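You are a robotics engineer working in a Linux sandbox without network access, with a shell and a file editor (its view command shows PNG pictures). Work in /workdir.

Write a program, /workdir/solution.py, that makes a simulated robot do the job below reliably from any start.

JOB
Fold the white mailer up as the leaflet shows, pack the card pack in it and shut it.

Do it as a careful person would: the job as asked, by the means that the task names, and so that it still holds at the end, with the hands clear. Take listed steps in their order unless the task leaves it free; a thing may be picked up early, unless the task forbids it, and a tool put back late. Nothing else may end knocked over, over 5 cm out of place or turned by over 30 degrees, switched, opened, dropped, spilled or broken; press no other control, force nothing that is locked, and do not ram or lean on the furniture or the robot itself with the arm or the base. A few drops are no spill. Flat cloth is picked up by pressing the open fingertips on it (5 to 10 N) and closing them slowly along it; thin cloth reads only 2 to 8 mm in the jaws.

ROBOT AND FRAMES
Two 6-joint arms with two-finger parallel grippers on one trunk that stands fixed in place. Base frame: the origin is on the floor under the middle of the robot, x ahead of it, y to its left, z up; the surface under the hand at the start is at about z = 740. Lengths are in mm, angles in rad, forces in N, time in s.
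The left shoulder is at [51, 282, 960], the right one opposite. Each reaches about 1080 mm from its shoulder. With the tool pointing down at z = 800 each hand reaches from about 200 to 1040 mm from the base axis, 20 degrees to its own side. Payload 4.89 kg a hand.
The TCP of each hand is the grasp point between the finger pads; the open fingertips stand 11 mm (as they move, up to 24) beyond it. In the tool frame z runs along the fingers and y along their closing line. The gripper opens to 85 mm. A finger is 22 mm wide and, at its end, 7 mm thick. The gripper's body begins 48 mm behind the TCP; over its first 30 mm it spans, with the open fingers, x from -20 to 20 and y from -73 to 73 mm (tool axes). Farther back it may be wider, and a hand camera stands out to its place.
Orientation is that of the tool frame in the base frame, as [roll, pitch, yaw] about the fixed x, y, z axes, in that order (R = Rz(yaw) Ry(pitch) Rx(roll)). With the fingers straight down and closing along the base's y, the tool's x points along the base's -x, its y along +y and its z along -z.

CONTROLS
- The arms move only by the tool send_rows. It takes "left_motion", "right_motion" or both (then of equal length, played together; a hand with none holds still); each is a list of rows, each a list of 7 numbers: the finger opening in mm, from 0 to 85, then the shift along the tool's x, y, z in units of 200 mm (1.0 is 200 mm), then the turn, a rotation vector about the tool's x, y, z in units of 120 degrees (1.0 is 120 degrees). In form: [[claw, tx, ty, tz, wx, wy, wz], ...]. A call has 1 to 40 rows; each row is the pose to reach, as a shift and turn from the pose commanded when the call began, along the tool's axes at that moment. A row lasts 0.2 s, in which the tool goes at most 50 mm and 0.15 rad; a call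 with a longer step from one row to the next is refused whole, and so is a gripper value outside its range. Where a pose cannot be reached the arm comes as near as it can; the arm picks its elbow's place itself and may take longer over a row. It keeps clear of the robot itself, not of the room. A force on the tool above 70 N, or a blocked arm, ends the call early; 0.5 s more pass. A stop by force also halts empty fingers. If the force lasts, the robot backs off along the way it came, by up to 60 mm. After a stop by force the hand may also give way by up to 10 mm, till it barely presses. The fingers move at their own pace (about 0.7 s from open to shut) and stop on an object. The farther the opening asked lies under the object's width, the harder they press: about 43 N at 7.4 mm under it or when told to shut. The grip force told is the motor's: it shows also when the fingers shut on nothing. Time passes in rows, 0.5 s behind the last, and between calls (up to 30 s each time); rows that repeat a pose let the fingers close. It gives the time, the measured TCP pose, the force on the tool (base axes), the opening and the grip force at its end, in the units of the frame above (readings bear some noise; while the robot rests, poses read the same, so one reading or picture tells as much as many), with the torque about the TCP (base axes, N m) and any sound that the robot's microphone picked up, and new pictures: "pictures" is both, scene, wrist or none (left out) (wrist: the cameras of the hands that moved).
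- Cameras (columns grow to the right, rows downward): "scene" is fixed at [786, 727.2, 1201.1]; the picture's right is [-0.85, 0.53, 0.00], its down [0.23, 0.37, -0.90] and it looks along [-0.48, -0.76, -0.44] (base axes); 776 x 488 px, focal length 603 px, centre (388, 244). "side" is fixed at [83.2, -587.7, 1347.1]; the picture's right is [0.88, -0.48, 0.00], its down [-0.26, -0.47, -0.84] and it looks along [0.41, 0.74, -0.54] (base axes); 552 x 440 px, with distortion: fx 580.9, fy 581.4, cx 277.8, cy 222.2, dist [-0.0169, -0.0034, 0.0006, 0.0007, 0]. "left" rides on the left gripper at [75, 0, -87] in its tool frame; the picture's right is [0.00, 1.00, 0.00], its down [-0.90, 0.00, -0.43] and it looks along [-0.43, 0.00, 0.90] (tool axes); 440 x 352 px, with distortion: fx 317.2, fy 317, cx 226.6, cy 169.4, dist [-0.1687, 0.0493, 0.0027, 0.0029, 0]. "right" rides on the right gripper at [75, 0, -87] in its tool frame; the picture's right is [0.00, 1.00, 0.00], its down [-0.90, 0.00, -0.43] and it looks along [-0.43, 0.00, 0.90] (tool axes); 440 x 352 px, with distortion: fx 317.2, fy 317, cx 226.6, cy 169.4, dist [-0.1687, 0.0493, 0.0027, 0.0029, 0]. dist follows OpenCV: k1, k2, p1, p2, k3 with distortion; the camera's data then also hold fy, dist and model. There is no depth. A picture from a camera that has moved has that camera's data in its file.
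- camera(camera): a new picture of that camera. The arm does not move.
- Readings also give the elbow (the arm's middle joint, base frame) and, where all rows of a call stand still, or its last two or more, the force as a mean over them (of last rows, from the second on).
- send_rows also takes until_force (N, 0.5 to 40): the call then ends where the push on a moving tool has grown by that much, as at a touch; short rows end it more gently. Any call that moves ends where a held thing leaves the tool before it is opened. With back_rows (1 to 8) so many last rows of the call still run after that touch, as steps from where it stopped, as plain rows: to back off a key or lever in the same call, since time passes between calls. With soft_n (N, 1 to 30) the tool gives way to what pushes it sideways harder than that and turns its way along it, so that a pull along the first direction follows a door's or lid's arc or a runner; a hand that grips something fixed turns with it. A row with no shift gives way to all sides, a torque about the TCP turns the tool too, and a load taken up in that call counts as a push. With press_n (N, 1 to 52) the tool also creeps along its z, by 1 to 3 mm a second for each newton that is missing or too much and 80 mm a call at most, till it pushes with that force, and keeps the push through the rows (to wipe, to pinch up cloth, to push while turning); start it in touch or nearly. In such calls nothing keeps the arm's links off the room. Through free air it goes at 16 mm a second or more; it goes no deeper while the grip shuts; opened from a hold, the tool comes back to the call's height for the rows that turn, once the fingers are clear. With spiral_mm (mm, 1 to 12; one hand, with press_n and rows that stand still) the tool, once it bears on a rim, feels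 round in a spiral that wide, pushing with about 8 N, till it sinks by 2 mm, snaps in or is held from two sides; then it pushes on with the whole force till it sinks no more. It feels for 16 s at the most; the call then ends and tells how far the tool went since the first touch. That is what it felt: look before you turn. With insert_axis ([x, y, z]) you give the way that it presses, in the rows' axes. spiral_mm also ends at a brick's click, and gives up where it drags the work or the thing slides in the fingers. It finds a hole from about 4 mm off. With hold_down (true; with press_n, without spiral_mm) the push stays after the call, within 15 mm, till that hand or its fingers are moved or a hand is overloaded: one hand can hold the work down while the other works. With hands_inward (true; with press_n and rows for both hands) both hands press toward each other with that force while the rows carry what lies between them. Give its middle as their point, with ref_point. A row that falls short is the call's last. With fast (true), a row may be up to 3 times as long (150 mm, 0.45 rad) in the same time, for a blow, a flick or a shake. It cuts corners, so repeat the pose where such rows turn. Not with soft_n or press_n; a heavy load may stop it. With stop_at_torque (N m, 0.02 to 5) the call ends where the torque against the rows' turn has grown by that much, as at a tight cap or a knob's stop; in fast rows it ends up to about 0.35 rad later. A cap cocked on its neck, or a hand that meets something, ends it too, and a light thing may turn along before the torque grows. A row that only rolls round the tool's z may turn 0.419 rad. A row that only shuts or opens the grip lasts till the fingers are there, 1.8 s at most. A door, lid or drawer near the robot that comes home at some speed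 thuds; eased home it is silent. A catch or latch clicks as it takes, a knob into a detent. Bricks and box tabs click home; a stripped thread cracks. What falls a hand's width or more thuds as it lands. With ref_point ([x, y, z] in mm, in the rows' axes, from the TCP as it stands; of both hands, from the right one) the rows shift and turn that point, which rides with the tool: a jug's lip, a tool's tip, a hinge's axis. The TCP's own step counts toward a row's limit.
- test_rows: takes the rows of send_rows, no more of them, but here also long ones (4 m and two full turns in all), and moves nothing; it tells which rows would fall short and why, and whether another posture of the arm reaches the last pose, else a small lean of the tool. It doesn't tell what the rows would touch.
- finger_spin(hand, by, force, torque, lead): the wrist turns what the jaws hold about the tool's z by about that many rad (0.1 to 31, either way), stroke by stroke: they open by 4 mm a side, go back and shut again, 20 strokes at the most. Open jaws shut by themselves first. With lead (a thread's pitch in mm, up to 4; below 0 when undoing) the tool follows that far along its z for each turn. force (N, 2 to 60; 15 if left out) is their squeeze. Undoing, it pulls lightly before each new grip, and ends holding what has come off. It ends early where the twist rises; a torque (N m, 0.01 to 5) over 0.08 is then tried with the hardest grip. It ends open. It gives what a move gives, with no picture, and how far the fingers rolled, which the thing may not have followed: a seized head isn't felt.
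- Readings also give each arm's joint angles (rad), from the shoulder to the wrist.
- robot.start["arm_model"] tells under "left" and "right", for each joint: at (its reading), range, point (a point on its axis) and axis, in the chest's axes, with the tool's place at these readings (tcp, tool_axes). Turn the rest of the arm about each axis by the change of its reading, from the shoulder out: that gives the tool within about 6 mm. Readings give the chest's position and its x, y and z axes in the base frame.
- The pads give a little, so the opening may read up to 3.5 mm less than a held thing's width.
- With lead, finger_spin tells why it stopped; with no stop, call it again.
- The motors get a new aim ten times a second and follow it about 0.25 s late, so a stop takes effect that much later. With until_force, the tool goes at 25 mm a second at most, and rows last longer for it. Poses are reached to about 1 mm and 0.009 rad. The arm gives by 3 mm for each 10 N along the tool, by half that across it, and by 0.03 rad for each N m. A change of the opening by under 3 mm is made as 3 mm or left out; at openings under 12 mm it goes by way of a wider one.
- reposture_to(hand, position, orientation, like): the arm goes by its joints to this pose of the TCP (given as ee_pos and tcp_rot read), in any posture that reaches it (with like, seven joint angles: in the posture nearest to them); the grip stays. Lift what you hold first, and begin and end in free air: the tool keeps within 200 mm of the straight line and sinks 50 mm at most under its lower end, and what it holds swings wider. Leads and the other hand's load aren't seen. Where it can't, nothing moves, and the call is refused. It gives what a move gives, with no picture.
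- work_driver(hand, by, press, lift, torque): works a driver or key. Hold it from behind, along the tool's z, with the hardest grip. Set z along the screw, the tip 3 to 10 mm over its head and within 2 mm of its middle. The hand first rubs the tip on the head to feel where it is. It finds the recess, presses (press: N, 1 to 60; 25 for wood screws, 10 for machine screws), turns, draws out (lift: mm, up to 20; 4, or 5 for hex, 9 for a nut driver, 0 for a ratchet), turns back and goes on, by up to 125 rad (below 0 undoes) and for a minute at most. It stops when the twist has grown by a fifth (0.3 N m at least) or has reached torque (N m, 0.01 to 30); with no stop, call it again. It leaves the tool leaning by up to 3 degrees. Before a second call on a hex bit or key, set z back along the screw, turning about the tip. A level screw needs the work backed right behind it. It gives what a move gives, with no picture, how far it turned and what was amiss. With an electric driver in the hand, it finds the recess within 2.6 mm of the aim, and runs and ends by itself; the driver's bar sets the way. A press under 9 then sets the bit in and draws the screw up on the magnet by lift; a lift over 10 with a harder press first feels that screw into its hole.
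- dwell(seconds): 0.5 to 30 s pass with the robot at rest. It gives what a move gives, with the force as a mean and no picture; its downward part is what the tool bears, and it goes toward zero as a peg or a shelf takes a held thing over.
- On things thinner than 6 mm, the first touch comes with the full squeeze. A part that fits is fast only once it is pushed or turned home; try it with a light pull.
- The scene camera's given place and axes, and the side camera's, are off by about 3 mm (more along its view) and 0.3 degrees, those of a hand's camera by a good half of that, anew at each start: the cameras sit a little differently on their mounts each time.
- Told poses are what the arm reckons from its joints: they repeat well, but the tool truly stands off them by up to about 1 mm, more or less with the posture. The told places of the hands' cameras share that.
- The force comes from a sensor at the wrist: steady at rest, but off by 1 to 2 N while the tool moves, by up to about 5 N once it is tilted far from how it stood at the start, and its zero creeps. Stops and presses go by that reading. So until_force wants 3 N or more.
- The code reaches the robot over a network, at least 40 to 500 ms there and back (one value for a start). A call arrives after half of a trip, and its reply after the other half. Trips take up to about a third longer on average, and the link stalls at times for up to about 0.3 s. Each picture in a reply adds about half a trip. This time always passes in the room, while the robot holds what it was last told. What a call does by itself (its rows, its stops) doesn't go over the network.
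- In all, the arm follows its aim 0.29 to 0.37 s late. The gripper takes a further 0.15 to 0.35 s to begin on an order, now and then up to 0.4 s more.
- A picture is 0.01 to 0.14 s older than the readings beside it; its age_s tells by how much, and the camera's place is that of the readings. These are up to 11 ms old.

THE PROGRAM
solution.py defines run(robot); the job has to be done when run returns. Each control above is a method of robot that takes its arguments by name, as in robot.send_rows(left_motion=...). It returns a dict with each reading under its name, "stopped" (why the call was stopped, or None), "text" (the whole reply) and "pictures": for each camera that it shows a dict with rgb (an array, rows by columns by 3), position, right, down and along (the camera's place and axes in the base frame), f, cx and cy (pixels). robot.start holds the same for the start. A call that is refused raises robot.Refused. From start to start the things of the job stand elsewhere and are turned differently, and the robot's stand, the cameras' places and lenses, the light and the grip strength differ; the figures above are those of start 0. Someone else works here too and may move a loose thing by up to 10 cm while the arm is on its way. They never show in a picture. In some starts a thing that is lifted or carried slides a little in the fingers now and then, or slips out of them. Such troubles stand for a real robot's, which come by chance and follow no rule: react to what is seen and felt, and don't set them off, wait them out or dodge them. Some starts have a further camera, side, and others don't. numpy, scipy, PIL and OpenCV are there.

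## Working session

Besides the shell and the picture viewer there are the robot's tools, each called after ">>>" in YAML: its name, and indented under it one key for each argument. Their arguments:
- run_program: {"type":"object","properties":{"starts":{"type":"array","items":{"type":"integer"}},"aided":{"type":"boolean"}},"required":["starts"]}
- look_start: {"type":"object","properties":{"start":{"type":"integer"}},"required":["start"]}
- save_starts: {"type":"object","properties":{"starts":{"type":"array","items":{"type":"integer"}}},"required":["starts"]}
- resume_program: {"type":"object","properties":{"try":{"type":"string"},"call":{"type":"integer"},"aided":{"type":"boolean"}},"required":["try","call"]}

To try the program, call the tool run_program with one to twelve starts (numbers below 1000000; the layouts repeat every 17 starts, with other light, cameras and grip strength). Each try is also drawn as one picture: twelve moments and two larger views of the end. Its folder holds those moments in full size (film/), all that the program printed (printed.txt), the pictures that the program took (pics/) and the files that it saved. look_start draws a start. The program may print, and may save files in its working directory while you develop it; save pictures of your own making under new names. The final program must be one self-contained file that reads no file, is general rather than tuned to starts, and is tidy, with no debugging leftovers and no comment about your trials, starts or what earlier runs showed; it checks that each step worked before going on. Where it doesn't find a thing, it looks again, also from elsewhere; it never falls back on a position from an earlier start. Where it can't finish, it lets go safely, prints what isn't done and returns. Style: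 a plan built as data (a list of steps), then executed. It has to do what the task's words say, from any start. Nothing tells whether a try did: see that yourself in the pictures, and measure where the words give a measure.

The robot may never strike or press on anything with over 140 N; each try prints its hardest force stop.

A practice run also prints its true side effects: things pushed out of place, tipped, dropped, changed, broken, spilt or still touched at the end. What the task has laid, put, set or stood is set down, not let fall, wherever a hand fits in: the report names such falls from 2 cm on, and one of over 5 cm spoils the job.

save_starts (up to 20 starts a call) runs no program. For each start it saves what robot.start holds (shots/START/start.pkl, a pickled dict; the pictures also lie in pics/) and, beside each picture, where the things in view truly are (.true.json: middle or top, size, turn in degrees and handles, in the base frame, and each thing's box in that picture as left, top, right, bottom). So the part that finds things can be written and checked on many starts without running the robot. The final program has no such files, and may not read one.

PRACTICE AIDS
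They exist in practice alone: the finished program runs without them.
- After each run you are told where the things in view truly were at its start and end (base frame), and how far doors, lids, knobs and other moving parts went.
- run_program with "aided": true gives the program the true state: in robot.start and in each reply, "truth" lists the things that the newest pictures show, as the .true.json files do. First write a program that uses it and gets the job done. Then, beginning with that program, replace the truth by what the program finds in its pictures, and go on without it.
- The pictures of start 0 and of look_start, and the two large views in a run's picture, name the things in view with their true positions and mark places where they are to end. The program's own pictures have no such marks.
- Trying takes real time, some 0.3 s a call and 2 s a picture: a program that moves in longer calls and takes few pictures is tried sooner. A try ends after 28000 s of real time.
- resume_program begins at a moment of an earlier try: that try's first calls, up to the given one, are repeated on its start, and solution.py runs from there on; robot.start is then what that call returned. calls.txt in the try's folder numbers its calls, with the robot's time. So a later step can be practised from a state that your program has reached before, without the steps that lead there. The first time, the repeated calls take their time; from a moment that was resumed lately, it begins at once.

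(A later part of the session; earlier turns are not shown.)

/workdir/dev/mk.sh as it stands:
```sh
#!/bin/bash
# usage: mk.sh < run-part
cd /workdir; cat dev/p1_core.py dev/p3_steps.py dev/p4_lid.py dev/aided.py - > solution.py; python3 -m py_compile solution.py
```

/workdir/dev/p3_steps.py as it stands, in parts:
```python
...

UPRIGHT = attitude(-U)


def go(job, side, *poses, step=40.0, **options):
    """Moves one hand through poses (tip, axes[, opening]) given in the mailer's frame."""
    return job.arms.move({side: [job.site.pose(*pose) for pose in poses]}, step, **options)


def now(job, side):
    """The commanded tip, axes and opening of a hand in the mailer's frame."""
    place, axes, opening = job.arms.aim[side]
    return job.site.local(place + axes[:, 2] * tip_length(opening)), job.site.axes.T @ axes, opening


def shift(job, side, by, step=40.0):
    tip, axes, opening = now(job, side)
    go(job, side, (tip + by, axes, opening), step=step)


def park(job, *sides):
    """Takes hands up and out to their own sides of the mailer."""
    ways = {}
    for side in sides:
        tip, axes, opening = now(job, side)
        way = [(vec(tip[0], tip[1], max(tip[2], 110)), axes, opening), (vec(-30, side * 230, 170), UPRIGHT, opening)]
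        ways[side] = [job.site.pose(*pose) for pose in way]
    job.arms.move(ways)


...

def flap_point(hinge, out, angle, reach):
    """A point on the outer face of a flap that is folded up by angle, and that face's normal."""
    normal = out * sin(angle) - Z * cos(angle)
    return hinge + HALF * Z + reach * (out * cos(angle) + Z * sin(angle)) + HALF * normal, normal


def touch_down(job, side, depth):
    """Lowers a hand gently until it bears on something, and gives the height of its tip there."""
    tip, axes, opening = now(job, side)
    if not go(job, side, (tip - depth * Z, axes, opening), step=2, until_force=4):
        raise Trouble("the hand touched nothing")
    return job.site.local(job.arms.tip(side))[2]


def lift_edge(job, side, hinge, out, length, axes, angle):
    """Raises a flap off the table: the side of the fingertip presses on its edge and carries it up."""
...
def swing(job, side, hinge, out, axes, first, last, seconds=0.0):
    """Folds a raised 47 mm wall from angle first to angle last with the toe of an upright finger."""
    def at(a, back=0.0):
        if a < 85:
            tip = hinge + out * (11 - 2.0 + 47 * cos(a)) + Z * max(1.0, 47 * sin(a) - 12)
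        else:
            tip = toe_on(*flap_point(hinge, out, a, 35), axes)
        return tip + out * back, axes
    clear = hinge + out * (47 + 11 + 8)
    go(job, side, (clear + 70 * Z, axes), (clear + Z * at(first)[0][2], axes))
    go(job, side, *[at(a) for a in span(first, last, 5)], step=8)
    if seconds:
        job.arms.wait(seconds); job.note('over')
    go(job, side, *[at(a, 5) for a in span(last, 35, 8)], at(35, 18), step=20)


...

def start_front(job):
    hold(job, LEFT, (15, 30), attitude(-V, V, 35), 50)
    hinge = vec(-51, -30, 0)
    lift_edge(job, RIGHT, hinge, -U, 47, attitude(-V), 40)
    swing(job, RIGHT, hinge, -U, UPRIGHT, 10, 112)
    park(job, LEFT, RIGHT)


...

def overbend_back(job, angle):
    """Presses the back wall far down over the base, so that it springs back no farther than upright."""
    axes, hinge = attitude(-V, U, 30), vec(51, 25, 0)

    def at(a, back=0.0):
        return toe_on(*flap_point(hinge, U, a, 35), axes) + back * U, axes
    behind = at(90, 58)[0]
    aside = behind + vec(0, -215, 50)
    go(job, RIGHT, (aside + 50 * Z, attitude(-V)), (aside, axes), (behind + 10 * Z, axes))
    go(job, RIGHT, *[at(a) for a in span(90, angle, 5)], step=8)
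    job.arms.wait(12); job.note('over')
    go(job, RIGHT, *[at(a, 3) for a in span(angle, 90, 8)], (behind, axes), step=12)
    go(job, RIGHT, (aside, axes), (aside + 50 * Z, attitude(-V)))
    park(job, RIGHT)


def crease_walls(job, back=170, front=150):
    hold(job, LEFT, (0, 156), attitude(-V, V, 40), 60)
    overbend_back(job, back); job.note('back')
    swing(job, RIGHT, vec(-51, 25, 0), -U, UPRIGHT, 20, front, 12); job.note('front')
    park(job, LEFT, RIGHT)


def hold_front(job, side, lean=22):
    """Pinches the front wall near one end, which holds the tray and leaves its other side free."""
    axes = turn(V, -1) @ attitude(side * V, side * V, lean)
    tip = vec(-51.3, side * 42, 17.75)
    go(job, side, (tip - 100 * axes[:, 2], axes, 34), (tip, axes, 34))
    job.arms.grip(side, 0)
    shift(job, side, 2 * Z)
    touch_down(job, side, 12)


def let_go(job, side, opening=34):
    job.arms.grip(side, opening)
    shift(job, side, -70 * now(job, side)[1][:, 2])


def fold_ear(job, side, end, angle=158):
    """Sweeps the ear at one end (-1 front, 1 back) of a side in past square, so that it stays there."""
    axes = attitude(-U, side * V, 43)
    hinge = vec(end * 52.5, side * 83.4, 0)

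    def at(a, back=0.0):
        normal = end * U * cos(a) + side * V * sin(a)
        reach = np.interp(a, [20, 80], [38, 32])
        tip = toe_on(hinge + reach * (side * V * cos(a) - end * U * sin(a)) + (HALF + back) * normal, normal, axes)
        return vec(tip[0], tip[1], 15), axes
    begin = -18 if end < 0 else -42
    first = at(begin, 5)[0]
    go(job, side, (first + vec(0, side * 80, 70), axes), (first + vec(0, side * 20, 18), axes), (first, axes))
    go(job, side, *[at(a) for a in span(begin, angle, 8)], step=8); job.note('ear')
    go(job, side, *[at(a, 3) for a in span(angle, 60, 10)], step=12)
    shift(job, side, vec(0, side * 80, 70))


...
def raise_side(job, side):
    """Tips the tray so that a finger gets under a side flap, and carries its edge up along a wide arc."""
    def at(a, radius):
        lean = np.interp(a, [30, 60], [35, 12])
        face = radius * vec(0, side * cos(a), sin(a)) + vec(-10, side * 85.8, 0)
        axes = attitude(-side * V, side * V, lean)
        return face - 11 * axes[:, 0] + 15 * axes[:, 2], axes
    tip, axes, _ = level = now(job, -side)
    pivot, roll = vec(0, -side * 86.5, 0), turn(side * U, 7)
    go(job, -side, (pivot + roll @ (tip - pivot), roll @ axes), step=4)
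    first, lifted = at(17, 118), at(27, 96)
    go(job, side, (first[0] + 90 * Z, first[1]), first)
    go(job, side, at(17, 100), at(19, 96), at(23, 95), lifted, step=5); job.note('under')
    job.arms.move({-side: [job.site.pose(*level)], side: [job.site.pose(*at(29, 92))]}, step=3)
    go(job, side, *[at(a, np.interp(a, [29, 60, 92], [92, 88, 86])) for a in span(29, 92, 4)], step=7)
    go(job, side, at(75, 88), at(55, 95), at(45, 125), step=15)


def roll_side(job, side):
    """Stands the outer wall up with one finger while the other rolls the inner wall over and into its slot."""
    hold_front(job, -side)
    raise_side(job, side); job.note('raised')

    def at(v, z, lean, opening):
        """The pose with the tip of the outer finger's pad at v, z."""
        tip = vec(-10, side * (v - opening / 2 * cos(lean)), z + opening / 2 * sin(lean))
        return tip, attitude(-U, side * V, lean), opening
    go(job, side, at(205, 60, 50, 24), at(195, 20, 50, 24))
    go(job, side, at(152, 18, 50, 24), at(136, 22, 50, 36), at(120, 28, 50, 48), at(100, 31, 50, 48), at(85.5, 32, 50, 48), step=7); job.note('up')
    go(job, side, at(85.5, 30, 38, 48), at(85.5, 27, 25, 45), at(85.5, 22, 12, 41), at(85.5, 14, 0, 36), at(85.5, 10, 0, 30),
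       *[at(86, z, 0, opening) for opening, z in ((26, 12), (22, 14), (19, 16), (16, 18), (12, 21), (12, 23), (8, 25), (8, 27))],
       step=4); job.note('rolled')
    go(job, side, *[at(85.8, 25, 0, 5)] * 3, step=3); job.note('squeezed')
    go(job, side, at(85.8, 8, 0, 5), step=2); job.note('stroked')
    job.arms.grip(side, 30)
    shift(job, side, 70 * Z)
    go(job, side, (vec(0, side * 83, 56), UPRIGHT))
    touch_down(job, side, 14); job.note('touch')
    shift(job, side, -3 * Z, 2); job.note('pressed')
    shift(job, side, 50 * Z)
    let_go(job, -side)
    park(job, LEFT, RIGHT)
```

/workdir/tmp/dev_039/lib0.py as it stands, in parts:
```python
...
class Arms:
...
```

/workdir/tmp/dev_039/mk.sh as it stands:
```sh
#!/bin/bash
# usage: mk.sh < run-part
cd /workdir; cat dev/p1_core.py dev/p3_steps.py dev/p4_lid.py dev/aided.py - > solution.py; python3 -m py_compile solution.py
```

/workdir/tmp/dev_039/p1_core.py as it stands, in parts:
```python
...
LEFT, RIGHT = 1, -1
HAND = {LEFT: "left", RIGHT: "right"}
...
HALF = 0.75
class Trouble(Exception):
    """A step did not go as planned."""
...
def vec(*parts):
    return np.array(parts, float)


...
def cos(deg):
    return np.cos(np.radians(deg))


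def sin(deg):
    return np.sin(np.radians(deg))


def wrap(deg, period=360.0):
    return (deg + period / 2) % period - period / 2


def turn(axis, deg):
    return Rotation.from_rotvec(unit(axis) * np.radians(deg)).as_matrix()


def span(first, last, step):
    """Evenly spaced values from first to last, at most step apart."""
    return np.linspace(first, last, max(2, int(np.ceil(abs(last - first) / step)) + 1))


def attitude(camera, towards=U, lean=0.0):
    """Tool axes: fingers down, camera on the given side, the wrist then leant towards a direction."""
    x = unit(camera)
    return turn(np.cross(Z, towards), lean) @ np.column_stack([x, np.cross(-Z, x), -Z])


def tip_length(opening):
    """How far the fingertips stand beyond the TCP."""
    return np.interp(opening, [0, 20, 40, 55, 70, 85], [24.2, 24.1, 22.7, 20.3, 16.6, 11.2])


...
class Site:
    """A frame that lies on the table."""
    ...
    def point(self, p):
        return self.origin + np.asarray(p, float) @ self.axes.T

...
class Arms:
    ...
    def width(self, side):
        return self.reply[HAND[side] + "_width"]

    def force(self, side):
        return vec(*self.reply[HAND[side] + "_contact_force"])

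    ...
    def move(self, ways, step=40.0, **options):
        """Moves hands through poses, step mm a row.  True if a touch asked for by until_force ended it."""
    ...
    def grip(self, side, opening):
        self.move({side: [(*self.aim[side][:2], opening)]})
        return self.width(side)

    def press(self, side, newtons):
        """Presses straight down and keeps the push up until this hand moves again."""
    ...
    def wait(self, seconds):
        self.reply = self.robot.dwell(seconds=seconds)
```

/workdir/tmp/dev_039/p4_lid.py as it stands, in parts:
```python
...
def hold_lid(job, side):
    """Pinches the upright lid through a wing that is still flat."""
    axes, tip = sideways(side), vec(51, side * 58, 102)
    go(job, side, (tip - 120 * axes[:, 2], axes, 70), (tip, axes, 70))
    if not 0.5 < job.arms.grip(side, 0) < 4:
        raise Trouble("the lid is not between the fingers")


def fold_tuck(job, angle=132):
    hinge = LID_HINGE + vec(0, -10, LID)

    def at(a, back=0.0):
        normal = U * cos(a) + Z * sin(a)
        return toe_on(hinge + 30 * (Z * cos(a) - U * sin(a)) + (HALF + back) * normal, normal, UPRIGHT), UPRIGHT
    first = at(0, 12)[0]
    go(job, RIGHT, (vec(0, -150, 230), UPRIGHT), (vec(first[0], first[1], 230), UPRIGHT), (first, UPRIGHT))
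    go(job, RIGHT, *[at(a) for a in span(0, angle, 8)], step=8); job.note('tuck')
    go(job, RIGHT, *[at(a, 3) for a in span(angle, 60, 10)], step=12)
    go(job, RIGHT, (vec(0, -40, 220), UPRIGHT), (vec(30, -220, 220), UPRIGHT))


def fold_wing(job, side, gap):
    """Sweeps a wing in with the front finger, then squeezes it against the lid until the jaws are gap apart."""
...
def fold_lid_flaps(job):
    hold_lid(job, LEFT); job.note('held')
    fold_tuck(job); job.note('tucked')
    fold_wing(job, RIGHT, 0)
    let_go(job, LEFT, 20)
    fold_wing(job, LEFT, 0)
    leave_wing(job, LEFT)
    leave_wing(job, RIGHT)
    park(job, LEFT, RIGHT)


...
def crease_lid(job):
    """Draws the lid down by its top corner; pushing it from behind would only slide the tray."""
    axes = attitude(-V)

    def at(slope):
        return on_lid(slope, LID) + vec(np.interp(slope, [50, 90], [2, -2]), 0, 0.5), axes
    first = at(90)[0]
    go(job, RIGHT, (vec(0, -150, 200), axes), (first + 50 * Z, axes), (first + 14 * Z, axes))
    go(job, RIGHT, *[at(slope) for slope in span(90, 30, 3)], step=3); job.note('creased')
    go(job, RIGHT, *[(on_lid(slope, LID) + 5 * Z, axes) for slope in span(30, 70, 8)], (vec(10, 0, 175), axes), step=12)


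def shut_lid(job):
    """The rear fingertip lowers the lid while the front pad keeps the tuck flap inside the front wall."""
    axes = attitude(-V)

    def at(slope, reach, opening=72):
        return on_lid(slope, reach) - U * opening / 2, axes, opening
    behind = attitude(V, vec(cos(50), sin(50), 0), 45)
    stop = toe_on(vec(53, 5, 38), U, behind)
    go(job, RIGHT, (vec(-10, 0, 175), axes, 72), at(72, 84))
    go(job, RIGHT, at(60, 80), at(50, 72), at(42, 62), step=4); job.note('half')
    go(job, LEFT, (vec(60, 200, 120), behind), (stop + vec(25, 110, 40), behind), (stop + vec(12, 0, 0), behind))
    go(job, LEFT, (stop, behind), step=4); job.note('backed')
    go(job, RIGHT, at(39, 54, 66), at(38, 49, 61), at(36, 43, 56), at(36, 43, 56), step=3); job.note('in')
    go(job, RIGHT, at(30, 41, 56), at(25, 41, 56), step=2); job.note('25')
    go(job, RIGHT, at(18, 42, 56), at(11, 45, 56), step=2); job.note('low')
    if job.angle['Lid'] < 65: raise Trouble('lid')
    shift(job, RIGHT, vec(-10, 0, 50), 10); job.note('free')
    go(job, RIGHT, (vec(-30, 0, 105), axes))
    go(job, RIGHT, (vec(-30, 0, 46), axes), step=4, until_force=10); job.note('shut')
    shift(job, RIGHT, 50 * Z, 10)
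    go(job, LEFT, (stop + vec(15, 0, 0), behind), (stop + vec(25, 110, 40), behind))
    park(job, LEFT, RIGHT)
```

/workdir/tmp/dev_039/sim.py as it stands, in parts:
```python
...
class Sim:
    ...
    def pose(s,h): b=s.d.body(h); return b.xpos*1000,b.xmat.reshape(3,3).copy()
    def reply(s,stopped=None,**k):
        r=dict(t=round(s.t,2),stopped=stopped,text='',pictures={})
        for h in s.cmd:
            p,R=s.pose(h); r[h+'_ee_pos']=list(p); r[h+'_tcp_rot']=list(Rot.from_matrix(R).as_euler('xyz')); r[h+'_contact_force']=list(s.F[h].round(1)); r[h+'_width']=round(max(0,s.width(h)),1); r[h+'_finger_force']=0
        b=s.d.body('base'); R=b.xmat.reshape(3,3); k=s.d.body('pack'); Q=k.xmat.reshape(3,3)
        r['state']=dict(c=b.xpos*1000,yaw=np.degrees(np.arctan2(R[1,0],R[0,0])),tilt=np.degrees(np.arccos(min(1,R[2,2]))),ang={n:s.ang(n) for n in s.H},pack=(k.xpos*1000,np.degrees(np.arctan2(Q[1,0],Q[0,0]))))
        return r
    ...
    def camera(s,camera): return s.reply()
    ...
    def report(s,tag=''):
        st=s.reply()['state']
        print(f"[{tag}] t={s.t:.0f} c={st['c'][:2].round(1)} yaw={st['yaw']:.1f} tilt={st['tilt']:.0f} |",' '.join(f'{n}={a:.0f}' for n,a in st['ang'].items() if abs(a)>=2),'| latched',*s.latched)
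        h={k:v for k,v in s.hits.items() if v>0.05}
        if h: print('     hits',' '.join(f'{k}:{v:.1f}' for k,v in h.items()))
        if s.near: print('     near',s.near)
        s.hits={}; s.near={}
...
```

```bash
cd /workdir; cp -r dev tmp/dev_040; python3 - <<'E'
s=open('dev/p3_steps.py').read()
a=s.index('def park('); b=s.index('def flap_point')
s=s[:a]+'''def aimed(target, bearing, tilt, distance):
    """The pose, fingers open, in which the hand's camera looks at target from this bearing and tilt."""
    away = vec(cos(bearing), sin(bearing), 0)
    axes = attitude(away, away, tilt - CAMERA_TILT)
    eye = target + distance * (away * sin(tilt) + Z * cos(tilt))
    return eye - axes @ CAMERA_MOUNT + axes[:, 2] * tip_length(85), axes, 85


def park(job, *sides):
    """Takes hands up and out to their own sides, from where their cameras see the mailer."""
    ways = {}
    for side in sides:
        tip, axes, opening = now(job, side)
        lookout = aimed(vec(15, 0, 40), LOOKOUT[side], 40, 380)
        way = [(vec(tip[0], tip[1], max(tip[2], 130)), axes, opening), lookout, lookout, lookout]
        ways[side] = [job.site.pose(*pose) for pose in way]
    job.arms.move(ways)


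def reach_in(job, side, tip, axes, opening, along=None):
    """Comes up to a pose from 100 mm back; the last stretch ends at any touch."""
    along = axes[:, 2] if along is None else along
    go(job, side, (tip - 100 * along, axes, opening), (tip - 45 * along, axes, opening))
    if go(job, side, (tip, axes, opening), step=5, until_force=7):
        raise Trouble("something is in the hand's way")


def hold(job, side, at, axes, opening, newtons=35):
    """Pins the board to the table with two spread fingertips."""
    reach_in(job, side, vec(*at, 12), axes, opening, -Z)
    job.arms.press(side, newtons)
    job.confirm(-side)


'''+s[b:]
s=s.replace("UPRIGHT = attitude(-U)\n","UPRIGHT = attitude(-U)\nCAMERA_MOUNT, CAMERA_TILT = vec(75, 0, -87), 25.4\nLOOKOUT = {LEFT: 103, RIGHT: 228}\n")
a=s.index('def start_front'); b=s.index('def overbend_back')
s=s[:a]+'''def over_base(job):
    """Tool axes for pinning the base: leaning away from the other hand, with the wrist mid-range."""
    bearing = np.clip(75 - job.site.yaw, 15, 105)
    towards = vec(cos(bearing), sin(bearing), 0)
    return attitude(-towards, towards, 35)


def make_room(job):
    """Slides the flat blank away from the robot if a finger could not stand at its front edge."""
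    short = NEAREST_FINGER - job.site.point(vec(-112, -35, 0))[0]
    if short > 0:
        reach_in(job, LEFT, vec(10, 20, 9), over_base(job), 50, -Z)
        touch_down(job, LEFT, 16)
        shift(job, LEFT, -2 * Z); job.note('pressed')
        shift(job, LEFT, (short + 5) * job.site.axes[0], 5); job.note('slid')
        shift(job, LEFT, 20 * Z)
        park(job, LEFT)


def start_front(job):
    hold(job, LEFT, (18, 45), over_base(job), 50)
    hinge = vec(-51, -35, 0)
    lift_edge(job, RIGHT, hinge, -U, 47, attitude(-V), 40)
    swing(job, RIGHT, hinge, -U, UPRIGHT, 10, 112)
    park(job, LEFT, RIGHT)


def on_front(wall, reach=22.0, opening=0.0, flip=0.0):
    """The right hand's pose on the front wall at this slope, with the base flipped up about the back crease."""
    tip = vec(51 - 102 * cos(flip), -25, HALF + 102 * sin(flip)) + reach * vec(-cos(wall), 0, sin(wall))
    return tip, turn(V, wall - 90) @ attitude(-V, -V, 15), opening


def take_front(job):
    """Pinches the half-raised front wall and gives the grip's distance from its crease."""
    reach_in(job, RIGHT, *on_front(70, opening=50))
    pinch(job, RIGHT)
    shift(job, RIGHT, 3 * Z)
    return (touch_down(job, RIGHT, 16) - HALF) / sin(70)


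def carry(job):
    """Draws the blank by its front wall to where both hands can work round it."""
    first, last = job.site, job.work_site()
    if np.linalg.norm(last.origin - first.origin) > 12 or abs(first.yaw) > 4:
        take_front(job)
        tip, axes, _ = now(job, RIGHT)
        way = [Site(*(first.origin + k * (last.origin - first.origin))[:2], first.yaw * (1 - k)) for k in span(0, 1, 0.05)]
        job.arms.move({RIGHT: [site.pose(tip + 1.5 * Z, axes) for site in way]}, 8)
        job.site = last
        let_go(job, RIGHT, 50)
        park(job, LEFT, RIGHT)


def crease_back(job, angle=151):
    """Holds the lid down, swings the base over the back wall by the front wall and brings it back."""
    towards = vec(cos(60), sin(60), 0)
    hold(job, LEFT, (182, 52), attitude(-towards, towards, 40), 0, 30)
    reach = take_front(job); print('reach', reach)

    def at(flip, wall):
        return on_front(wall, reach, flip=flip)
    go(job, RIGHT, *[at(a, np.interp(a, [0, 25, angle], [70, 84, 130])) for a in span(0, angle, 5)], step=12)
    job.arms.wait(10); job.note('over')
    go(job, RIGHT, *[at(a, np.interp(a, [25, angle], [84, 130])) for a in span(angle, 84, 5)], step=12)
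    shift(job, LEFT, vec(0, 10, 25))
    go(job, LEFT, (vec(130, 250, 120), now(job, LEFT)[1]))
    go(job, RIGHT, *[at(a, 102) for a in span(84, 5, 5)], at(1, 100), at(1, 68), step=12)
    let_go(job, RIGHT, 50)
    park(job, LEFT, RIGHT)


'''+s[b:]
s=s.replace("LOOKOUT = {LEFT: 103, RIGHT: 228}\n","LOOKOUT = {LEFT: 103, RIGHT: 228}\nNEAREST_FINGER = 226\n")
s=s.replace("""    go(job, side, (tip - 100 * axes[:, 2], axes, 34), (tip, axes, 34))
    job.arms.grip(side, 0)
    shift(job, side, 2 * Z)
    touch_down(job, side, 12)
""","""    reach_in(job, side, tip, axes, 34)
    pinch(job, side)
    shift(job, side, 2 * Z)
    touch_down(job, side, 12)
    job.confirm(-side)
""")
s=s.replace("def flap_point(",'''def pinch(job, side):
    if not 0.7 < job.arms.grip(side, 0) < 4:
        raise Trouble("the fingers did not shut on the board")


def flap_point(''')
s=s.replace("; job.note('over')\n    go(job, side, *[at(a, 5)","\n    go(job, side, *[at(a, 5)").replace("; job.note('ear')","").replace("; job.note('under')","").replace("; job.note('raised')","").replace("; job.note('back')","").replace("; job.note('front')","").replace("; job.note('squeezed')","").replace("; job.note('touch')","").replace("; job.note('up')","")
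open('dev/p3_steps.py','w').write(s)

s=open('dev/p4_lid.py').read()
s=s.replace("""    go(job, side, (tip - 120 * axes[:, 2], axes, 70), (tip, axes, 70))
    if not 0.5 < job.arms.grip(side, 0) < 4:
        raise Trouble("the lid is not between the fingers")
""","""    go(job, side, (tip - 130 * axes[:, 2], axes, 70))
    reach_in(job, side, tip, axes, 70)
    pinch(job, side)
    job.confirm(-side)
""")
s=s.replace("    if job.angle['Lid'] < 65: raise Trouble('lid')\n","")
s=s.replace("(vec(0, -150, 230), UPRIGHT), (vec(first[0]","(vec(first[0]")
s=s.replace("go(job, RIGHT, (vec(0, -150, 200), axes), (first + 50 * Z, axes)","go(job, RIGHT, (first + vec(0, -20, 70), axes)")
s=s.replace("(vec(10, 0, 175), axes), step=12)\n","(vec(10, 0, 175), axes), step=12)\n    park(job, LEFT, RIGHT)\n")
s=s.replace("go(job, RIGHT, (vec(-10, 0, 175), axes, 72), at(72, 84))","go(job, RIGHT, (vec(-10, 0, 200), axes, 72), at(72, 84))")
for t in ('low','held','tucked','swept','half','backed','25','free'): s=s.replace(f"; job.note('{t}')","")
open('dev/p4_lid.py','w').write(s)
E
cat > dev/loc.py <<'E'
import sys,time,pickle; sys.path.insert(0,'/workdir/dev')
import sim
for f in('p1_core','p3_steps','p4_lid'): exec(compile(open(f'/workdir/dev/{f}.py').read(),f,'exec'))
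class Job:
    def __init__(s,robot,err=(0,0,0)): s.robot=robot; s.arms=Arms(robot); s.err=err; s.look()
    def note(s,t):
        if getattr(s,'verbose',0): s.robot.report(t)
    def confirm(s,side): pass
    def work_site(s): return Site(345,150,0)
    def look(s):
        st=s.robot.reply()['state']; s.site=Site(st['c'][0]+s.err[0],st['c'][1]+s.err[1],st['yaw']+s.err[2]); s.angle=st['ang']; s.pack=Site(*st['pack'][0][:2],st['pack'][1])
def do(job,f,*a,save=None,trace=40):
    job.look(); job.robot.film=[]; job.robot.trace=trace; job.robot.peak={}
    try: f(job,*a)
    except Trouble as e: print('TROUBLE',e)
    print('  peak',' '.join(f'{n}={p:.0f}' for n,p in job.robot.peak.items() if p>job.robot.ang(n)+8)); job.robot.report(f.__name__)
    if save: r=job.robot; r._f=None; pickle.dump(job,open(f'/workdir/tmp/{save}.pkl','wb'))
def load(n): return pickle.load(open(f'/workdir/tmp/{n}.pkl','rb'))
E
cat > tmp/t3.py <<'E'
exec(open('dev/loc.py').read())
for c,yaw in(((371,117),60),((320,139),-5),((375,129),-26)):
    job=Job(sim.Sim(c=c,yaw=yaw,mupad=0.9,mu=0.4,pack=(390,-135,20))); park(job,LEFT,RIGHT)
    do(job,make_room); do(job,start_front); do(job,carry)
do(job,crease_back); do(job,crease_walls); do(job,fold_ears,RIGHT); do(job,fold_ears,LEFT)
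E
cat > tmp/t4.py <<'E'
exec(open('dev/loc.py').read())
ang=dict(F=90,B=90,lfe=85,rfe=85,lbe=85,rbe=85)
job=Job(sim.Sim(mupad=0.55,ang=ang)); park(job,LEFT,RIGHT)
do(job,roll_side,RIGHT); do(job,roll_side,LEFT)
ang=dict(F=90,B=90,lfe=90,rfe=90,lbe=90,rbe=90,lO=90,rO=90,lT=90,rT=90,lI=90,rI=90)
job=Job(sim.Sim(mupad=0.55,ang=ang)); park(job,LEFT,RIGHT)
do(job,pack_in); do(job,fold_lid_flaps); do(job,crease_lid); do(job,shut_lid)
E
(time python3 tmp/t3.py > tmp/t3.txt 2>&1) 2>&1 | grep real & (time python3 tmp/t4.py > tmp/t4.txt 2>&1) 2>&1 | grep real; wait; cat tmp/t3.txt tmp/t4.txt | cut -c1-330
```

```text
real	0m34.902s
real	1m42.757s
  peak 
[make_room] t=4 c=[371. 117.] yaw=60.0 tilt=0 |  | latched
  peak F=110
[start_front] t=39 c=[371.2 117.2] yaw=60.1 tilt=0 | F=59 | latched
     hits La_pad>base:9.5 Lb_pad>base:10.6 Ra_pad>table:1.6 Rb_pad>table:1.8 Rb_pad>F:8.4 Ra_pad>F:3.7
     near {'hh': (32, 'left_cam', 'righta_kn', 31.8)}
  peak F=70
[carry] t=56 c=[351.4 153.3] yaw=0.7 tilt=0 | F=59 | latched
     hits Ra_pad>F:30.5 Rb_pad>F:33.6
     near {'hh': (-4, 'leftb_back', 'right_aux', 53.4), 'room': (29, 'righta_kn', 'beam', 51.8)}
  peak 
[make_room] t=21 c=[340.3 144.7] yaw=-5.0 tilt=0 |  | latched
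     hits La_pad>base:4.1 Lb_pad>base:4.2
  peak F=109
[start_front] t=59 c=[340.6 144.6] yaw=-4.8 tilt=0 | F=58 | latched
     hits La_pad>base:11.0 Lb_pad>base:13.0 Ra_pad>table:1.6 Rb_pad>table:1.8 Rb_pad>F:8.3 Ra_pad>F:4.0
     near {'room': (13, 'righta_kn', 'beam', 34.6), 'hh': (31, 'left_cam', 'righta_kn', 50.2)}
  peak F=70
[carry] t=75 c=[350.8 153.3] yaw=0.8 tilt=0 | F=58 | latched
     hits Ra_pad>F:31.1 Rb_pad>F:31.3
     near {'room': (20, 'righta_kn', 'beam', 63.6)}
  peak 
[make_room] t=4 c=[368.  165.7] yaw=-35.5 tilt=0 |  | latched
  peak F=103
[start_front] t=43 c=[368.8 164.7] yaw=-34.8 tilt=0 | F=54 | latched
     hits La_pad>base:18.5 Lb_pad>base:26.1 Ra_pad>table:1.6 Rb_pad>table:1.8 Rb_pad>F:8.2 Ra_pad>F:11.9 La_kn>F:16.0
     near {'room': (38, 'righta_kn', 'beam', 17.0), 'hh': (35, 'left_cam', 'right_aux', 33.0)}
TROUBLE the fingers did not shut on the board
  peak 
[carry] t=48 c=[369.2 164.8] yaw=-34.7 tilt=0 | F=71 | latched
     hits Ra_pad>F:28.7 Rb_pad>F:33.7
TROUBLE something is in the hand's way
  peak 
[crease_back] t=55 c=[371.  167.1] yaw=-34.8 tilt=0 | F=70 | latched
     hits Ra_pad>F:31.0 Rb_pad>F:39.7 L_aux>leaflet:7.0
     near {'room': (0, 'left_aux', 'leaflet', 54.4)}
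  peak F=130 B=53 Lid=30 T=9 lfe=2 lbe=51 lW=2 lO=41 lT=20 lI=21
[crease_walls] t=100 c=[394.8 -24.6] yaw=-38.4 tilt=1 | F=71 B=19 Lid=8 lfe=-17 lbe=23 lW=-121 lO=10 lT=4 lI=6 | latched
     hits Ra_pad>F:36.4 Rb_pad>F:40.4 La_pad>lI:38.7 Lb_pad>lI:46.3 La_pad>table:36.3 Lb_pad>table:16.7 Lb_back>lfe:16.7 Lb_back>base:0.5 Lb_back>F:8.8 Lb_kn>lfe:2.0 Lb_kn>lI:0.1
     near {'room': (0, 'left_aux', 'leaflet', 54.6)}
TROUBLE something is in the hand's way
  peak lfe=0 lW=0
[fold_ears] t=104 c=[393.5 -23.5] yaw=-37.4 tilt=0 | F=74 B=19 Lid=8 lfe=-11 lbe=23 lW=-121 lO=10 lT=4 lI=6 | latched
     hits Lb_pad>F:18.1
TROUBLE the fingers did not shut on the board
  peak lfe=0 lW=0
[fold_ears] t=109 c=[394.1 -23.2] yaw=-37.3 tilt=0 | F=89 B=19 Lid=8 lfe=-17 lbe=23 lW=-121 lO=10 lT=4 lI=6 | latched
     hits Lb_pad>F:7.8 Ra_pad>F:33.8 Rb_pad>F:33.0
TROUBLE the fingers did not shut on the board
  peak 
[roll_side] t=8 c=[360.3 130.3] yaw=0.1 tilt=0 | F=89 B=90 lfe=85 lbe=85 rfe=85 rbe=85 | latched
     hits La_pad>F:33.2 Lb_pad>F:36.4
TROUBLE the fingers did not shut on the board
  peak 
[roll_side] t=14 c=[360.1 132.5] yaw=0.2 tilt=1 | F=90 B=90 lfe=85 lbe=85 rfe=85 rbe=85 | latched
     hits La_pad>F:40.6 Lb_pad>F:40.5 Lb_back>F:28.0 Ra_pad>F:27.9 Rb_pad>F:25.4
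TROUBLE the fingers did not shut on the board
  peak 
[pack_in] t=8 c=[359.4 130.1] yaw=0.0 tilt=0 | F=89 B=90 lfe=90 lbe=90 lO=90 lT=90 lI=90 rfe=90 rbe=90 rO=90 rT=90 rI=90 | latched r l
     hits La_pad>F:37.7 Lb_pad>F:37.8 Lb_back>F:28.4
  peak T=129 lW=180 rW=180
[fold_lid_flaps] t=57 c=[377.2 139.1] yaw=-8.6 tilt=0 | F=90 B=91 T=71 lfe=90 lbe=90 lW=101 lO=90 lT=90 lI=90 rfe=90 rbe=90 rW=101 rO=90 rT=90 rI=90 | latched r l
     hits La_pad>F:20.7 Lb_pad>F:16.2 L_palm>lW:2.0 La_pad>lW:10.9 La_pad>Lid:22.8 Lb_pad>Lid:18.2 Lb_pad>lW:14.7 Ra_pad>T:2.8 Rb_pad>T:2.6 Ra_back>rW:1.6 Ra_pad>rW:9.9 Rb_pad>Lid:21.0 Rb_pad>rW:11.0 Ra_pad>Lid:19.6 Lb_back>lW:2.1 Lb_kn>lW:0.2 La_kn>Lid:4.6 La_kn>lW:2.4 Rb_kn>Lid:1.6
  peak Lid=58
[crease_lid] t=75 c=[377.3 139.1] yaw=-8.6 tilt=0 | F=90 B=91 Lid=30 T=71 lfe=90 lbe=90 lW=101 lO=90 lT=90 lI=90 rfe=90 rbe=90 rW=101 rO=90 rT=90 rI=90 | latched r l
     hits Ra_pad>T:1.4 Ra_pad>Lid:0.9 Rb_pad>T:0.4
  peak Lid=60 T=180
[shut_lid] t=100 c=[369.7 119.4] yaw=-20.8 tilt=0 | F=90 B=91 Lid=16 T=101 lfe=90 lbe=90 lW=101 lO=90 lT=90 lI=90 rfe=90 rbe=90 rW=101 rO=90 rT=90 rI=90 | latched r l
     hits Rb_pad>Lid:28.9 Ra_kn>T:14.9 Ra_pad>T:13.8 Rb_kn>T:14.9 Ra_pad>Lid:14.4 Rb_pad>T:7.7
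     near {'hh': (22, 'leftb_kn', 'rightb_kn', 88.6)}
```

```bash
cd /workdir; cut -c1-200 runs/039_start13/printed.txt; cut -c1-200 runs/037_start13/printed.txt;  cut -c1-200 runs/033_start13/printed.txt
```

```text
[1 look] t=486 [442.0, 175.0, 741.0] -4.0 F=89 B=89 T=67 lW=97 rW=104 lO=89 rO=89 lT=88 rT=82 lI=91 rI=97 F [0 0 0] [ 0 -1  0] w 62 62
[2 creased] t=502 [450.0, 174.0, 741.0] -4.0 F=89 B=92 Lid=56 T=71 lW=97 rW=103 lO=89 rO=90 lT=88 rT=82 rI=97 F [0 0 0] [-1 -2  2] w 62 0
[3 crease_lid] t=506 [450.0, 174.0, 741.0] -4.0 F=89 B=92 Lid=28 T=67 lW=97 rW=103 lO=89 rO=90 lT=88 rT=82 lI=91 rI=97 F [ 0 -1  0] [ 1 -2  0] w 62 0
[4 half] t=511 [450.0, 174.0, 741.0] -4.0 F=89 B=92 Lid=44 T=67 lW=97 rW=103 lO=89 rO=90 lT=88 rT=82 lI=91 rI=97 F [0 0 0] [ 1 -2  2] w 62 72
[5 backed] t=518 [446.0, 174.0, 741.0] -4.0 F=89 B=92 Lid=42 T=67 lW=97 rW=103 lO=89 rO=90 lT=88 rT=82 lI=91 rI=97 F [0 0 3] [ 1 -3  1] w 0 72
[6 in] t=522 [450.0, 173.0, 741.0] -4.0 F=89 B=92 Lid=49 T=110 lW=97 rW=103 lO=89 rO=90 lT=88 rT=82 lI=91 rI=97 F [0 0 2] [ 0 -1  3] w 0 57 stopped in row 10 (right hand): the held thing left the tool
[7 25] t=525 [451.0, 173.0, 741.0] -4.0 F=89 B=92 Lid=60 T=109 lW=97 rW=103 lO=89 rO=90 lT=88 rT=82 lI=91 rI=97 F [0 0 2] [ 0 -1  3] w 0 57
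[8 low] t=528 [448.0, 173.0, 741.0] -4.0 F=89 B=92 Lid=72 T=104 lW=97 rW=103 lO=89 rO=90 lT=88 rT=82 rI=97 F [0 0 2] [1 0 5] w 0 57
[9 free] t=531 [448.0, 173.0, 741.0] -4.0 F=89 B=92 Lid=71 T=102 lW=97 rW=103 lO=89 rO=90 lT=88 rT=82 rI=97 F [0 0 2] [ 0 -1  0] w 0 56 stopped in row 3 (right hand): the held thing left the tool; the
[10 shut] t=537 [448.0, 173.0, 741.0] -4.0 F=89 B=92 Lid=90 T=90 lW=97 rW=103 lO=89 rO=90 lT=88 rT=82 lI=91 rI=97 F [0 0 2] [0 0 1] w 0 0
[11 shut_lid] t=545 [448.0, 173.0, 741.0] -4.0 F=89 B=92 Lid=90 T=90 lW=97 rW=103 lO=89 rO=90 lT=88 rT=82 lI=91 rI=97 F [ 0 -1  0] [ 0 -2  0] w 0 0
[12 end] t=556 [448.0, 173.0, 741.0] -4.0 F=89 B=92 Lid=90 T=90 lW=97 rW=103 lO=89 rO=90 lT=88 rT=82 lI=91 rI=97 F [-1 -1  0] [ 1 -2  1] w 0 0
{'name': 'card pack', 'centre': [447.0, 174.0, 754.0], 'size': [92.0, 56.0, 24.0], 'yaw': 86.0, 'tilt': 0, 'foot_top_z': [742.0, 766.0]}
[1 look] t=470 [444.0, 176.0, 741.0] -5.0 F=89 B=89 T=67 lW=161 rW=172 rbe=89 lO=89 rO=89 lT=88 rT=82 lI=91 rI=97 F [ 0 -1  2] [ 4 -1  1] w 15 7
[2 sq] t=472 [442.0, 175.0, 741.0] -4.0 F=89 B=89 T=67 lW=171 rW=172 rbe=89 lO=89 rO=89 lT=88 rT=82 lI=91 rI=97 F [0 0 2] [ 4 -2  1] w 8 7
[3 rest] t=486 [442.0, 175.0, 741.0] -4.0 F=89 B=89 T=67 lW=97 rW=104 rbe=89 lO=89 rO=89 lT=88 rT=82 lI=91 rI=97 F [ 0  0 -1] [ 0 -1  0] w 62 62
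[4 80] t=494 [442.0, 175.0, 741.0] -4.0 F=89 B=91 Lid=8 T=81 lW=97 rW=104 rbe=89 lO=89 rO=90 lT=88 rT=82 lI=91 rI=97 F [ 0  0 -1] [ 0 -1  1] w 62 56
[5 60] t=497 [441.0, 175.0, 741.0] -4.0 F=89 B=92 Lid=6 T=67 lW=97 rW=103 rbe=90 lO=89 rO=90 lT=88 rT=82 lI=91 rI=97 F [ 0  0 -1] [ 1 -2  1] w 62 56
TROUBLE shut_lid lid
[6 trouble] t=497 [441.0, 175.0, 741.0] -4.0 F=89 B=92 Lid=6 T=67 lW=97 rW=103 rbe=90 lO=89 rO=90 lT=88 rT=82 lI=91 rI=97 F [ 0  0 -1] [ 1 -2  1] w 62 56
[7 end] t=509 [441.0, 175.0, 741.0] -4.0 F=89 B=92 Lid=6 T=67 lW=97 rW=103 rbe=90 lO=89 rO=90 lT=88 rT=82 lI=91 rI=97 F [ 0  0 -1] [ 0 -2  1] w 62 56
{'name': 'card pack', 'centre': [440.0, 176.0, 754.0], 'size': [92.0, 56.0, 24.0], 'yaw': 86.0, 'tilt': 0, 'foot_top_z': [742.0, 766.0]}
[1 look] t=382 [440.0, 173.0, 741.0] -3.0 lfe=89 rfe=89 lbe=89 rbe=89 lO=89 rO=89 lT=88 rT=82 lI=91 rI=97 F [-1  0  0] [0 0 0] w 0 34
[2 gripped] t=396 [440.0, 174.0, 741.0] -3.0 F=90 B=88 lfe=89 rfe=89 lbe=89 lO=89 rO=89 lT=88 rT=82 lI=91 rI=97 F [0 0 1] [ 0 -1  1] w 2 56
[3 low] t=410 [440.0, 174.0, 741.0] -3.0 F=89 B=85 Lid=-6 lfe=89 rfe=89 lbe=89 rbe=89 lO=89 rO=89 lT=88 rT=82 lI=91 rI=97 F [1 1 1] [-1 -1  0] w 2 56
down 12.622065620310194
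[4 released] t=415 [441.0, 174.0, 741.0] -3.0 F=89 B=83 Lid=-9 lfe=89 rfe=89 lbe=89 rbe=89 lO=89 rO=89 lT=88 rT=82 lI=91 rI=97 F [3 0 1] [-3  0 -1] w 2 64
[5 pack_in] t=425 [440.0, 174.0, 741.0] -3.0 lfe=89 rfe=89 lbe=89 rbe=89 lO=89 rO=89 lT=88 rT=82 lI=91 rI=97 F [0 0 0] [ 0 -1  1] w 14 64
[6 held] t=432 [439.0, 174.0, 741.0] -3.0 F=89 B=88 Lid=2 lfe=89 lbe=89 rbe=89 lO=89 lT=88 rT=82 lI=91 F [-1  0  2] [ 1 -1  0] w 2 64
[7 tuck] t=440 [440.0, 174.0, 741.0] -3.0 F=89 B=89 T=132 lfe=89 lbe=89 lO=89 lT=88 rT=82 lI=91 rI=97 F [ 0 -1  3] [-1 -1  4] w 2 0
[8 tucked] t=445 [440.0, 174.0, 741.0] -3.0 F=89 B=89 T=69 lfe=89 lbe=89 rbe=89 lO=89 lT=88 rT=82 lI=91 F [ 0 -1  3] [ 0 -1  1] w 2 0
[9 swept] t=454 [440.0, 174.0, 741.0] -3.0 B=89 T=69 rW=144 lbe=89 rbe=89 lO=89 rO=89 lT=88 rT=82 lI=91 rI=97 F [0 0 3] [ 3 -1  1] w 2 71
[10 squeezed] t=458 [441.0, 174.0, 741.0] -2.0 B=89 T=69 rW=172 lbe=89 rbe=89 lO=89 rO=89 lT=88 rT=82 lI=91 rI=97 F [2 0 4] [ 2 -1  1] w 2 7
[11 swept] t=467 [443.0, 174.0, 741.0] -3.0 B=89 T=69 lW=140 rW=172 lbe=89 rbe=89 lO=89 rO=89 lT=88 rT=82 lI=91 rI=97 F [-1  1  3] [ 4 -2  1] w 71 7
[12 squeezed] t=470 [445.0, 176.0, 741.0] -5.0 B=89 T=69 lW=161 rW=172 lbe=89 rbe=89 lO=89 rO=89 lT=88 rT=82 lI=91 rI=97 F [ 0 -1  2] [ 4 -1  0] w 15 7
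[13 fold_lid_flaps] t=484 [443.0, 176.0, 741.0] -5.0 T=69 lW=88 rW=104 lfe=89 rfe=89 lbe=89 rbe=89 lO=89 rO=89 lT=88 rT=82 lI=91 rI=97 F [0 0 0] [0 0 1] w 62 62
[14 half] t=493 [407.0, 179.0, 741.0] -5.0 F=89 B=92 Lid=6 T=74 lW=88 rW=103 lbe=89 lO=89 rO=90 lT=88 rT=82 lI=91 rI=97 F [0 0 0] [ 1 -2  7] w 62 71
[15 backed] t=500 [406.0, 179.0, 741.0] -5.0 F=89 B=92 Lid=7 T=76 lW=88 rW=103 lbe=89 lO=89 rO=90 lT=88 rT=82 lI=91 rI=97 F [ 0 -1  2] [ 1 -1  1] w 0 70
[16 in] t=503 [404.0, 179.0, 741.0] -5.0 F=89 B=92 T=88 lW=88 rW=103 lbe=89 rbe=90 lO=89 lT=88 rT=82 lI=91 rI=97 F [ 0 -1  1] [ 2 -4 17] w 0 62
[17 low] t=507 [403.0, 180.0, 741.0] -5.0 F=89 B=92 Lid=5 T=86 lW=88 rW=103 lbe=89 rbe=90 lO=89 lT=88 rT=82 lI=91 rI=97 F [ 0 -1  1] [ 1 -8 43] w 0 62
[18 free] t=509 [379.0, 180.0, 764.0] -5.0 F=89 B=90 Lid=-6 T=92 lW=88 rW=103 lbe=89 rbe=89 lO=89 lT=88 rT=82 lI=91 rI=98 F [ 0 -1  1] [ 0 -1 -1] w 0 62
[19 shut] t=518 [370.0, 183.0, 741.0] -5.0 F=89 B=92 Lid=-9 T=116 lW=88 rW=103 lbe=89 rbe=90 lO=89 lT=88 rT=82 lI=91 rI=98 F [ 0 -1  1] [ 8 -8 56] w 0 52 stopped in row 15 (right hand): the held thing
[20 shut_lid] t=526 [394.0, -15.0, 824.0] 265.0 F=89 B=89 Lid=-6 T=116 lW=88 rW=103 lbe=89 rbe=89 lO=89 lT=88 rT=82 lI=91 rI=98 F [0 0 1] [ 0 -1  0] w 0 40
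[21 end] t=537 [394.0, -14.0, 824.0] 265.0 B=89 Lid=-6 T=116 lW=88 rW=103 lbe=89 rbe=89 lO=89 rO=89 lT=88 rT=82 lI=91 rI=98 F [0 0 0] [ 0 -1 -1] w 0 41
{'name': 'card pack', 'centre': [396.0, -9.0, 836.0], 'size': [92.0, 56.0, 24.0], 'yaw': -5.0, 'tilt': 6, 'foot_top_z': [821.0, 852.0]}
```

```bash
cd /workdir; python3 - <<'E'
s=open('dev/p3_steps.py').read()
s=s.replace("lookout = aimed(vec(15, 0, 40), LOOKOUT[side], 40, 380)","lookout = aimed(vec(15, 0, 40), LOOKOUT[side] - job.site.yaw, 40, 380)")
s=s.replace("""        job.arms.move({RIGHT: [site.pose(tip + 1.5 * Z, axes) for site in way]}, 8)
""","""        place, *rest = job.arms.aim[LEFT]
        job.arms.move({RIGHT: [site.pose(tip + 1.5 * Z, axes) for site in way],
                       LEFT: [(place + site.origin - first.origin, *rest) for site in way]}, 12)
""")
open('dev/p3_steps.py','w').write(s)
E
cat > dev/aided.py <<'E'


import pickle
SHORT={'front wall':'F','back wall':'B','lid':'Lid','tuck flap':'T','left lid wing':'lW','right lid wing':'rW','left front ear':'lfe','right front ear':'rfe','left back ear':'lbe','right back ear':'rbe','left outer wall':'lO','right outer wall':'rO','left wall top':'lT','right wall top':'rT','left inner wall':'lI','right inner wall':'rI'}
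def truth(r):
    t=r.get('truth',[]); t=t if isinstance(t,list) else t['things']
    return {x['name'].replace('white mailer ',''):x for x in t}
class Job:
    def __init__(s,robot): s.robot=robot; s.arms=Arms(robot); s.angle={n:0 for n in SHORT.values()}; s.site=None; s.n=0; s.first=None; s.dbg='side' if 'side' in robot.start['pictures'] else 'scene'
    def see(s,tag,cams):
        T={}; pics={}; s.n+=1
        for c in cams:
            r=s.robot.camera(camera=c); T.update(truth(r)); pics[c]=r['pictures'][c]
        cv2.imwrite(f'n{s.n:02d}_{tag}.png',np.hstack([p['rgb'][:,:,::-1] for p in pics.values()]))
        pickle.dump(dict(tag=tag,pics=pics,truth=T,reply={k:v for k,v in s.arms.reply.items() if k not in('pictures','truth')}),open(f'd{s.n:02d}_{tag}.pkl','wb'))
        m=T.get('white mailer',{})
        s.angle.update({SHORT[n]:T[n]['now'] for n in SHORT if n in T})
        snd=[l for l in s.arms.heard.split('\n') if l.strip() and not re.match(r'(t:|left_|right_|chest|left joints|right joints)',l)]; snd=[l[:110] for l in dict.fromkeys(snd) if 'as much as was asked' not in l and 'held thing left' not in l]; s.arms.heard=''
        print(f"[{s.n} {tag}] t={s.arms.reply['t']:.0f}",m.get('centre'),wrap(m.get('yaw',0)+90),' '.join(f"{SHORT[n]}={T[n]['now']:.0f}" for n in SHORT if n in T and abs(T[n]['now'])>=1.5),'F',*[s.arms.force(h).round().astype(int) for h in HAND],'w',*[round(s.arms.width(h),1) for h in HAND],*snd)
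        return T
    def note(s,t): s.see(t,[s.dbg])
    def confirm(s,side): s.see('confirm',[HAND[side]])
    def look(s,tag='look',cams=('left','right')):
        T=s.see(tag,cams); m=T['white mailer']; yaw=m['yaw']+90
        if 'front wall' in T: a=T['front wall']['axis']; y2=np.degrees(np.arctan2(-a[0],a[1])); yaw=(yaw+y2)/2 if abs(wrap(y2-yaw))<2 else yaw
        if 'card pack' in T: s.pack=Site(*T['card pack']['centre'][:2],T['card pack']['yaw'])
        s.site=Site(m['centre'][0],m['centre'][1],wrap(yaw)); s.first=s.first or s.site
    def work_site(s):
        near=s.first.point([(-98,130,0),(-98,-130,0),(-46,183,0),(-46,-183,0),(46,183,0),(46,-183,0)])[:,0].min()
        ymax=s.pack.point([(46,28,0),(46,-28,0),(-46,28,0),(-46,-28,0)])[:,1].max()
        return Site(max(340,min(s.first.origin[0],near+118)),max(120,ymax+240),0)
def survey(job):
    table=Site(0,0,0)
    job.arms.move({h:[table.pose(*aimed(vec(410,y,0),180,0,440))]*4 for h,y in((LEFT,180),(RIGHT,-140))})
    job.look('survey',('left','right','scene')[:2])
    park(job,LEFT,RIGHT)
def play(robot,steps):
    job=Job(robot)
    if steps[0][0] is not survey: job.look()
    for f,*a in steps:
        try: f(job,*a)
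        except Trouble as e: print('TROUBLE',f.__name__,e); job.note('trouble'); return job
        job.look(f.__name__)
    return job
ALL=[(survey,),(make_room,),(start_front,),(carry,),(crease_back,),(crease_walls,),(fold_ears,RIGHT),(fold_ears,LEFT),(roll_side,RIGHT),(roll_side,LEFT),(pack_in,),(fold_lid_flaps,),(crease_lid,),(shut_lid,)]
E
python3 - <<'E'
s=open('/workdir/dev/p4_lid.py').read()
s=s.replace("    fold_wing(job, RIGHT, 0)\n","    fold_wing(job, RIGHT, 10)\n").replace("    fold_wing(job, LEFT, 0)\n","    fold_wing(job, LEFT, 8)\n")
open('/workdir/dev/p4_lid.py','w').write(s)
E
grep -n "fold_wing(job" dev/p4_lid.py
dev/mk.sh <<'E'
def run(robot):
    play(robot,ALL)
E
```

```text
58:def fold_wing(job, side, gap):
81:    fold_wing(job, RIGHT, 10)
83:    fold_wing(job, LEFT, 8)
```

```bash
cd /workdir; sed -i 's/fold_wing(job, RIGHT, 10)/fold_wing(job, RIGHT, 0)/' dev/p4_lid.py; dev/mk.sh <<'E'
def run(robot):
    play(robot,ALL)
E
```

```text
(no output)
```

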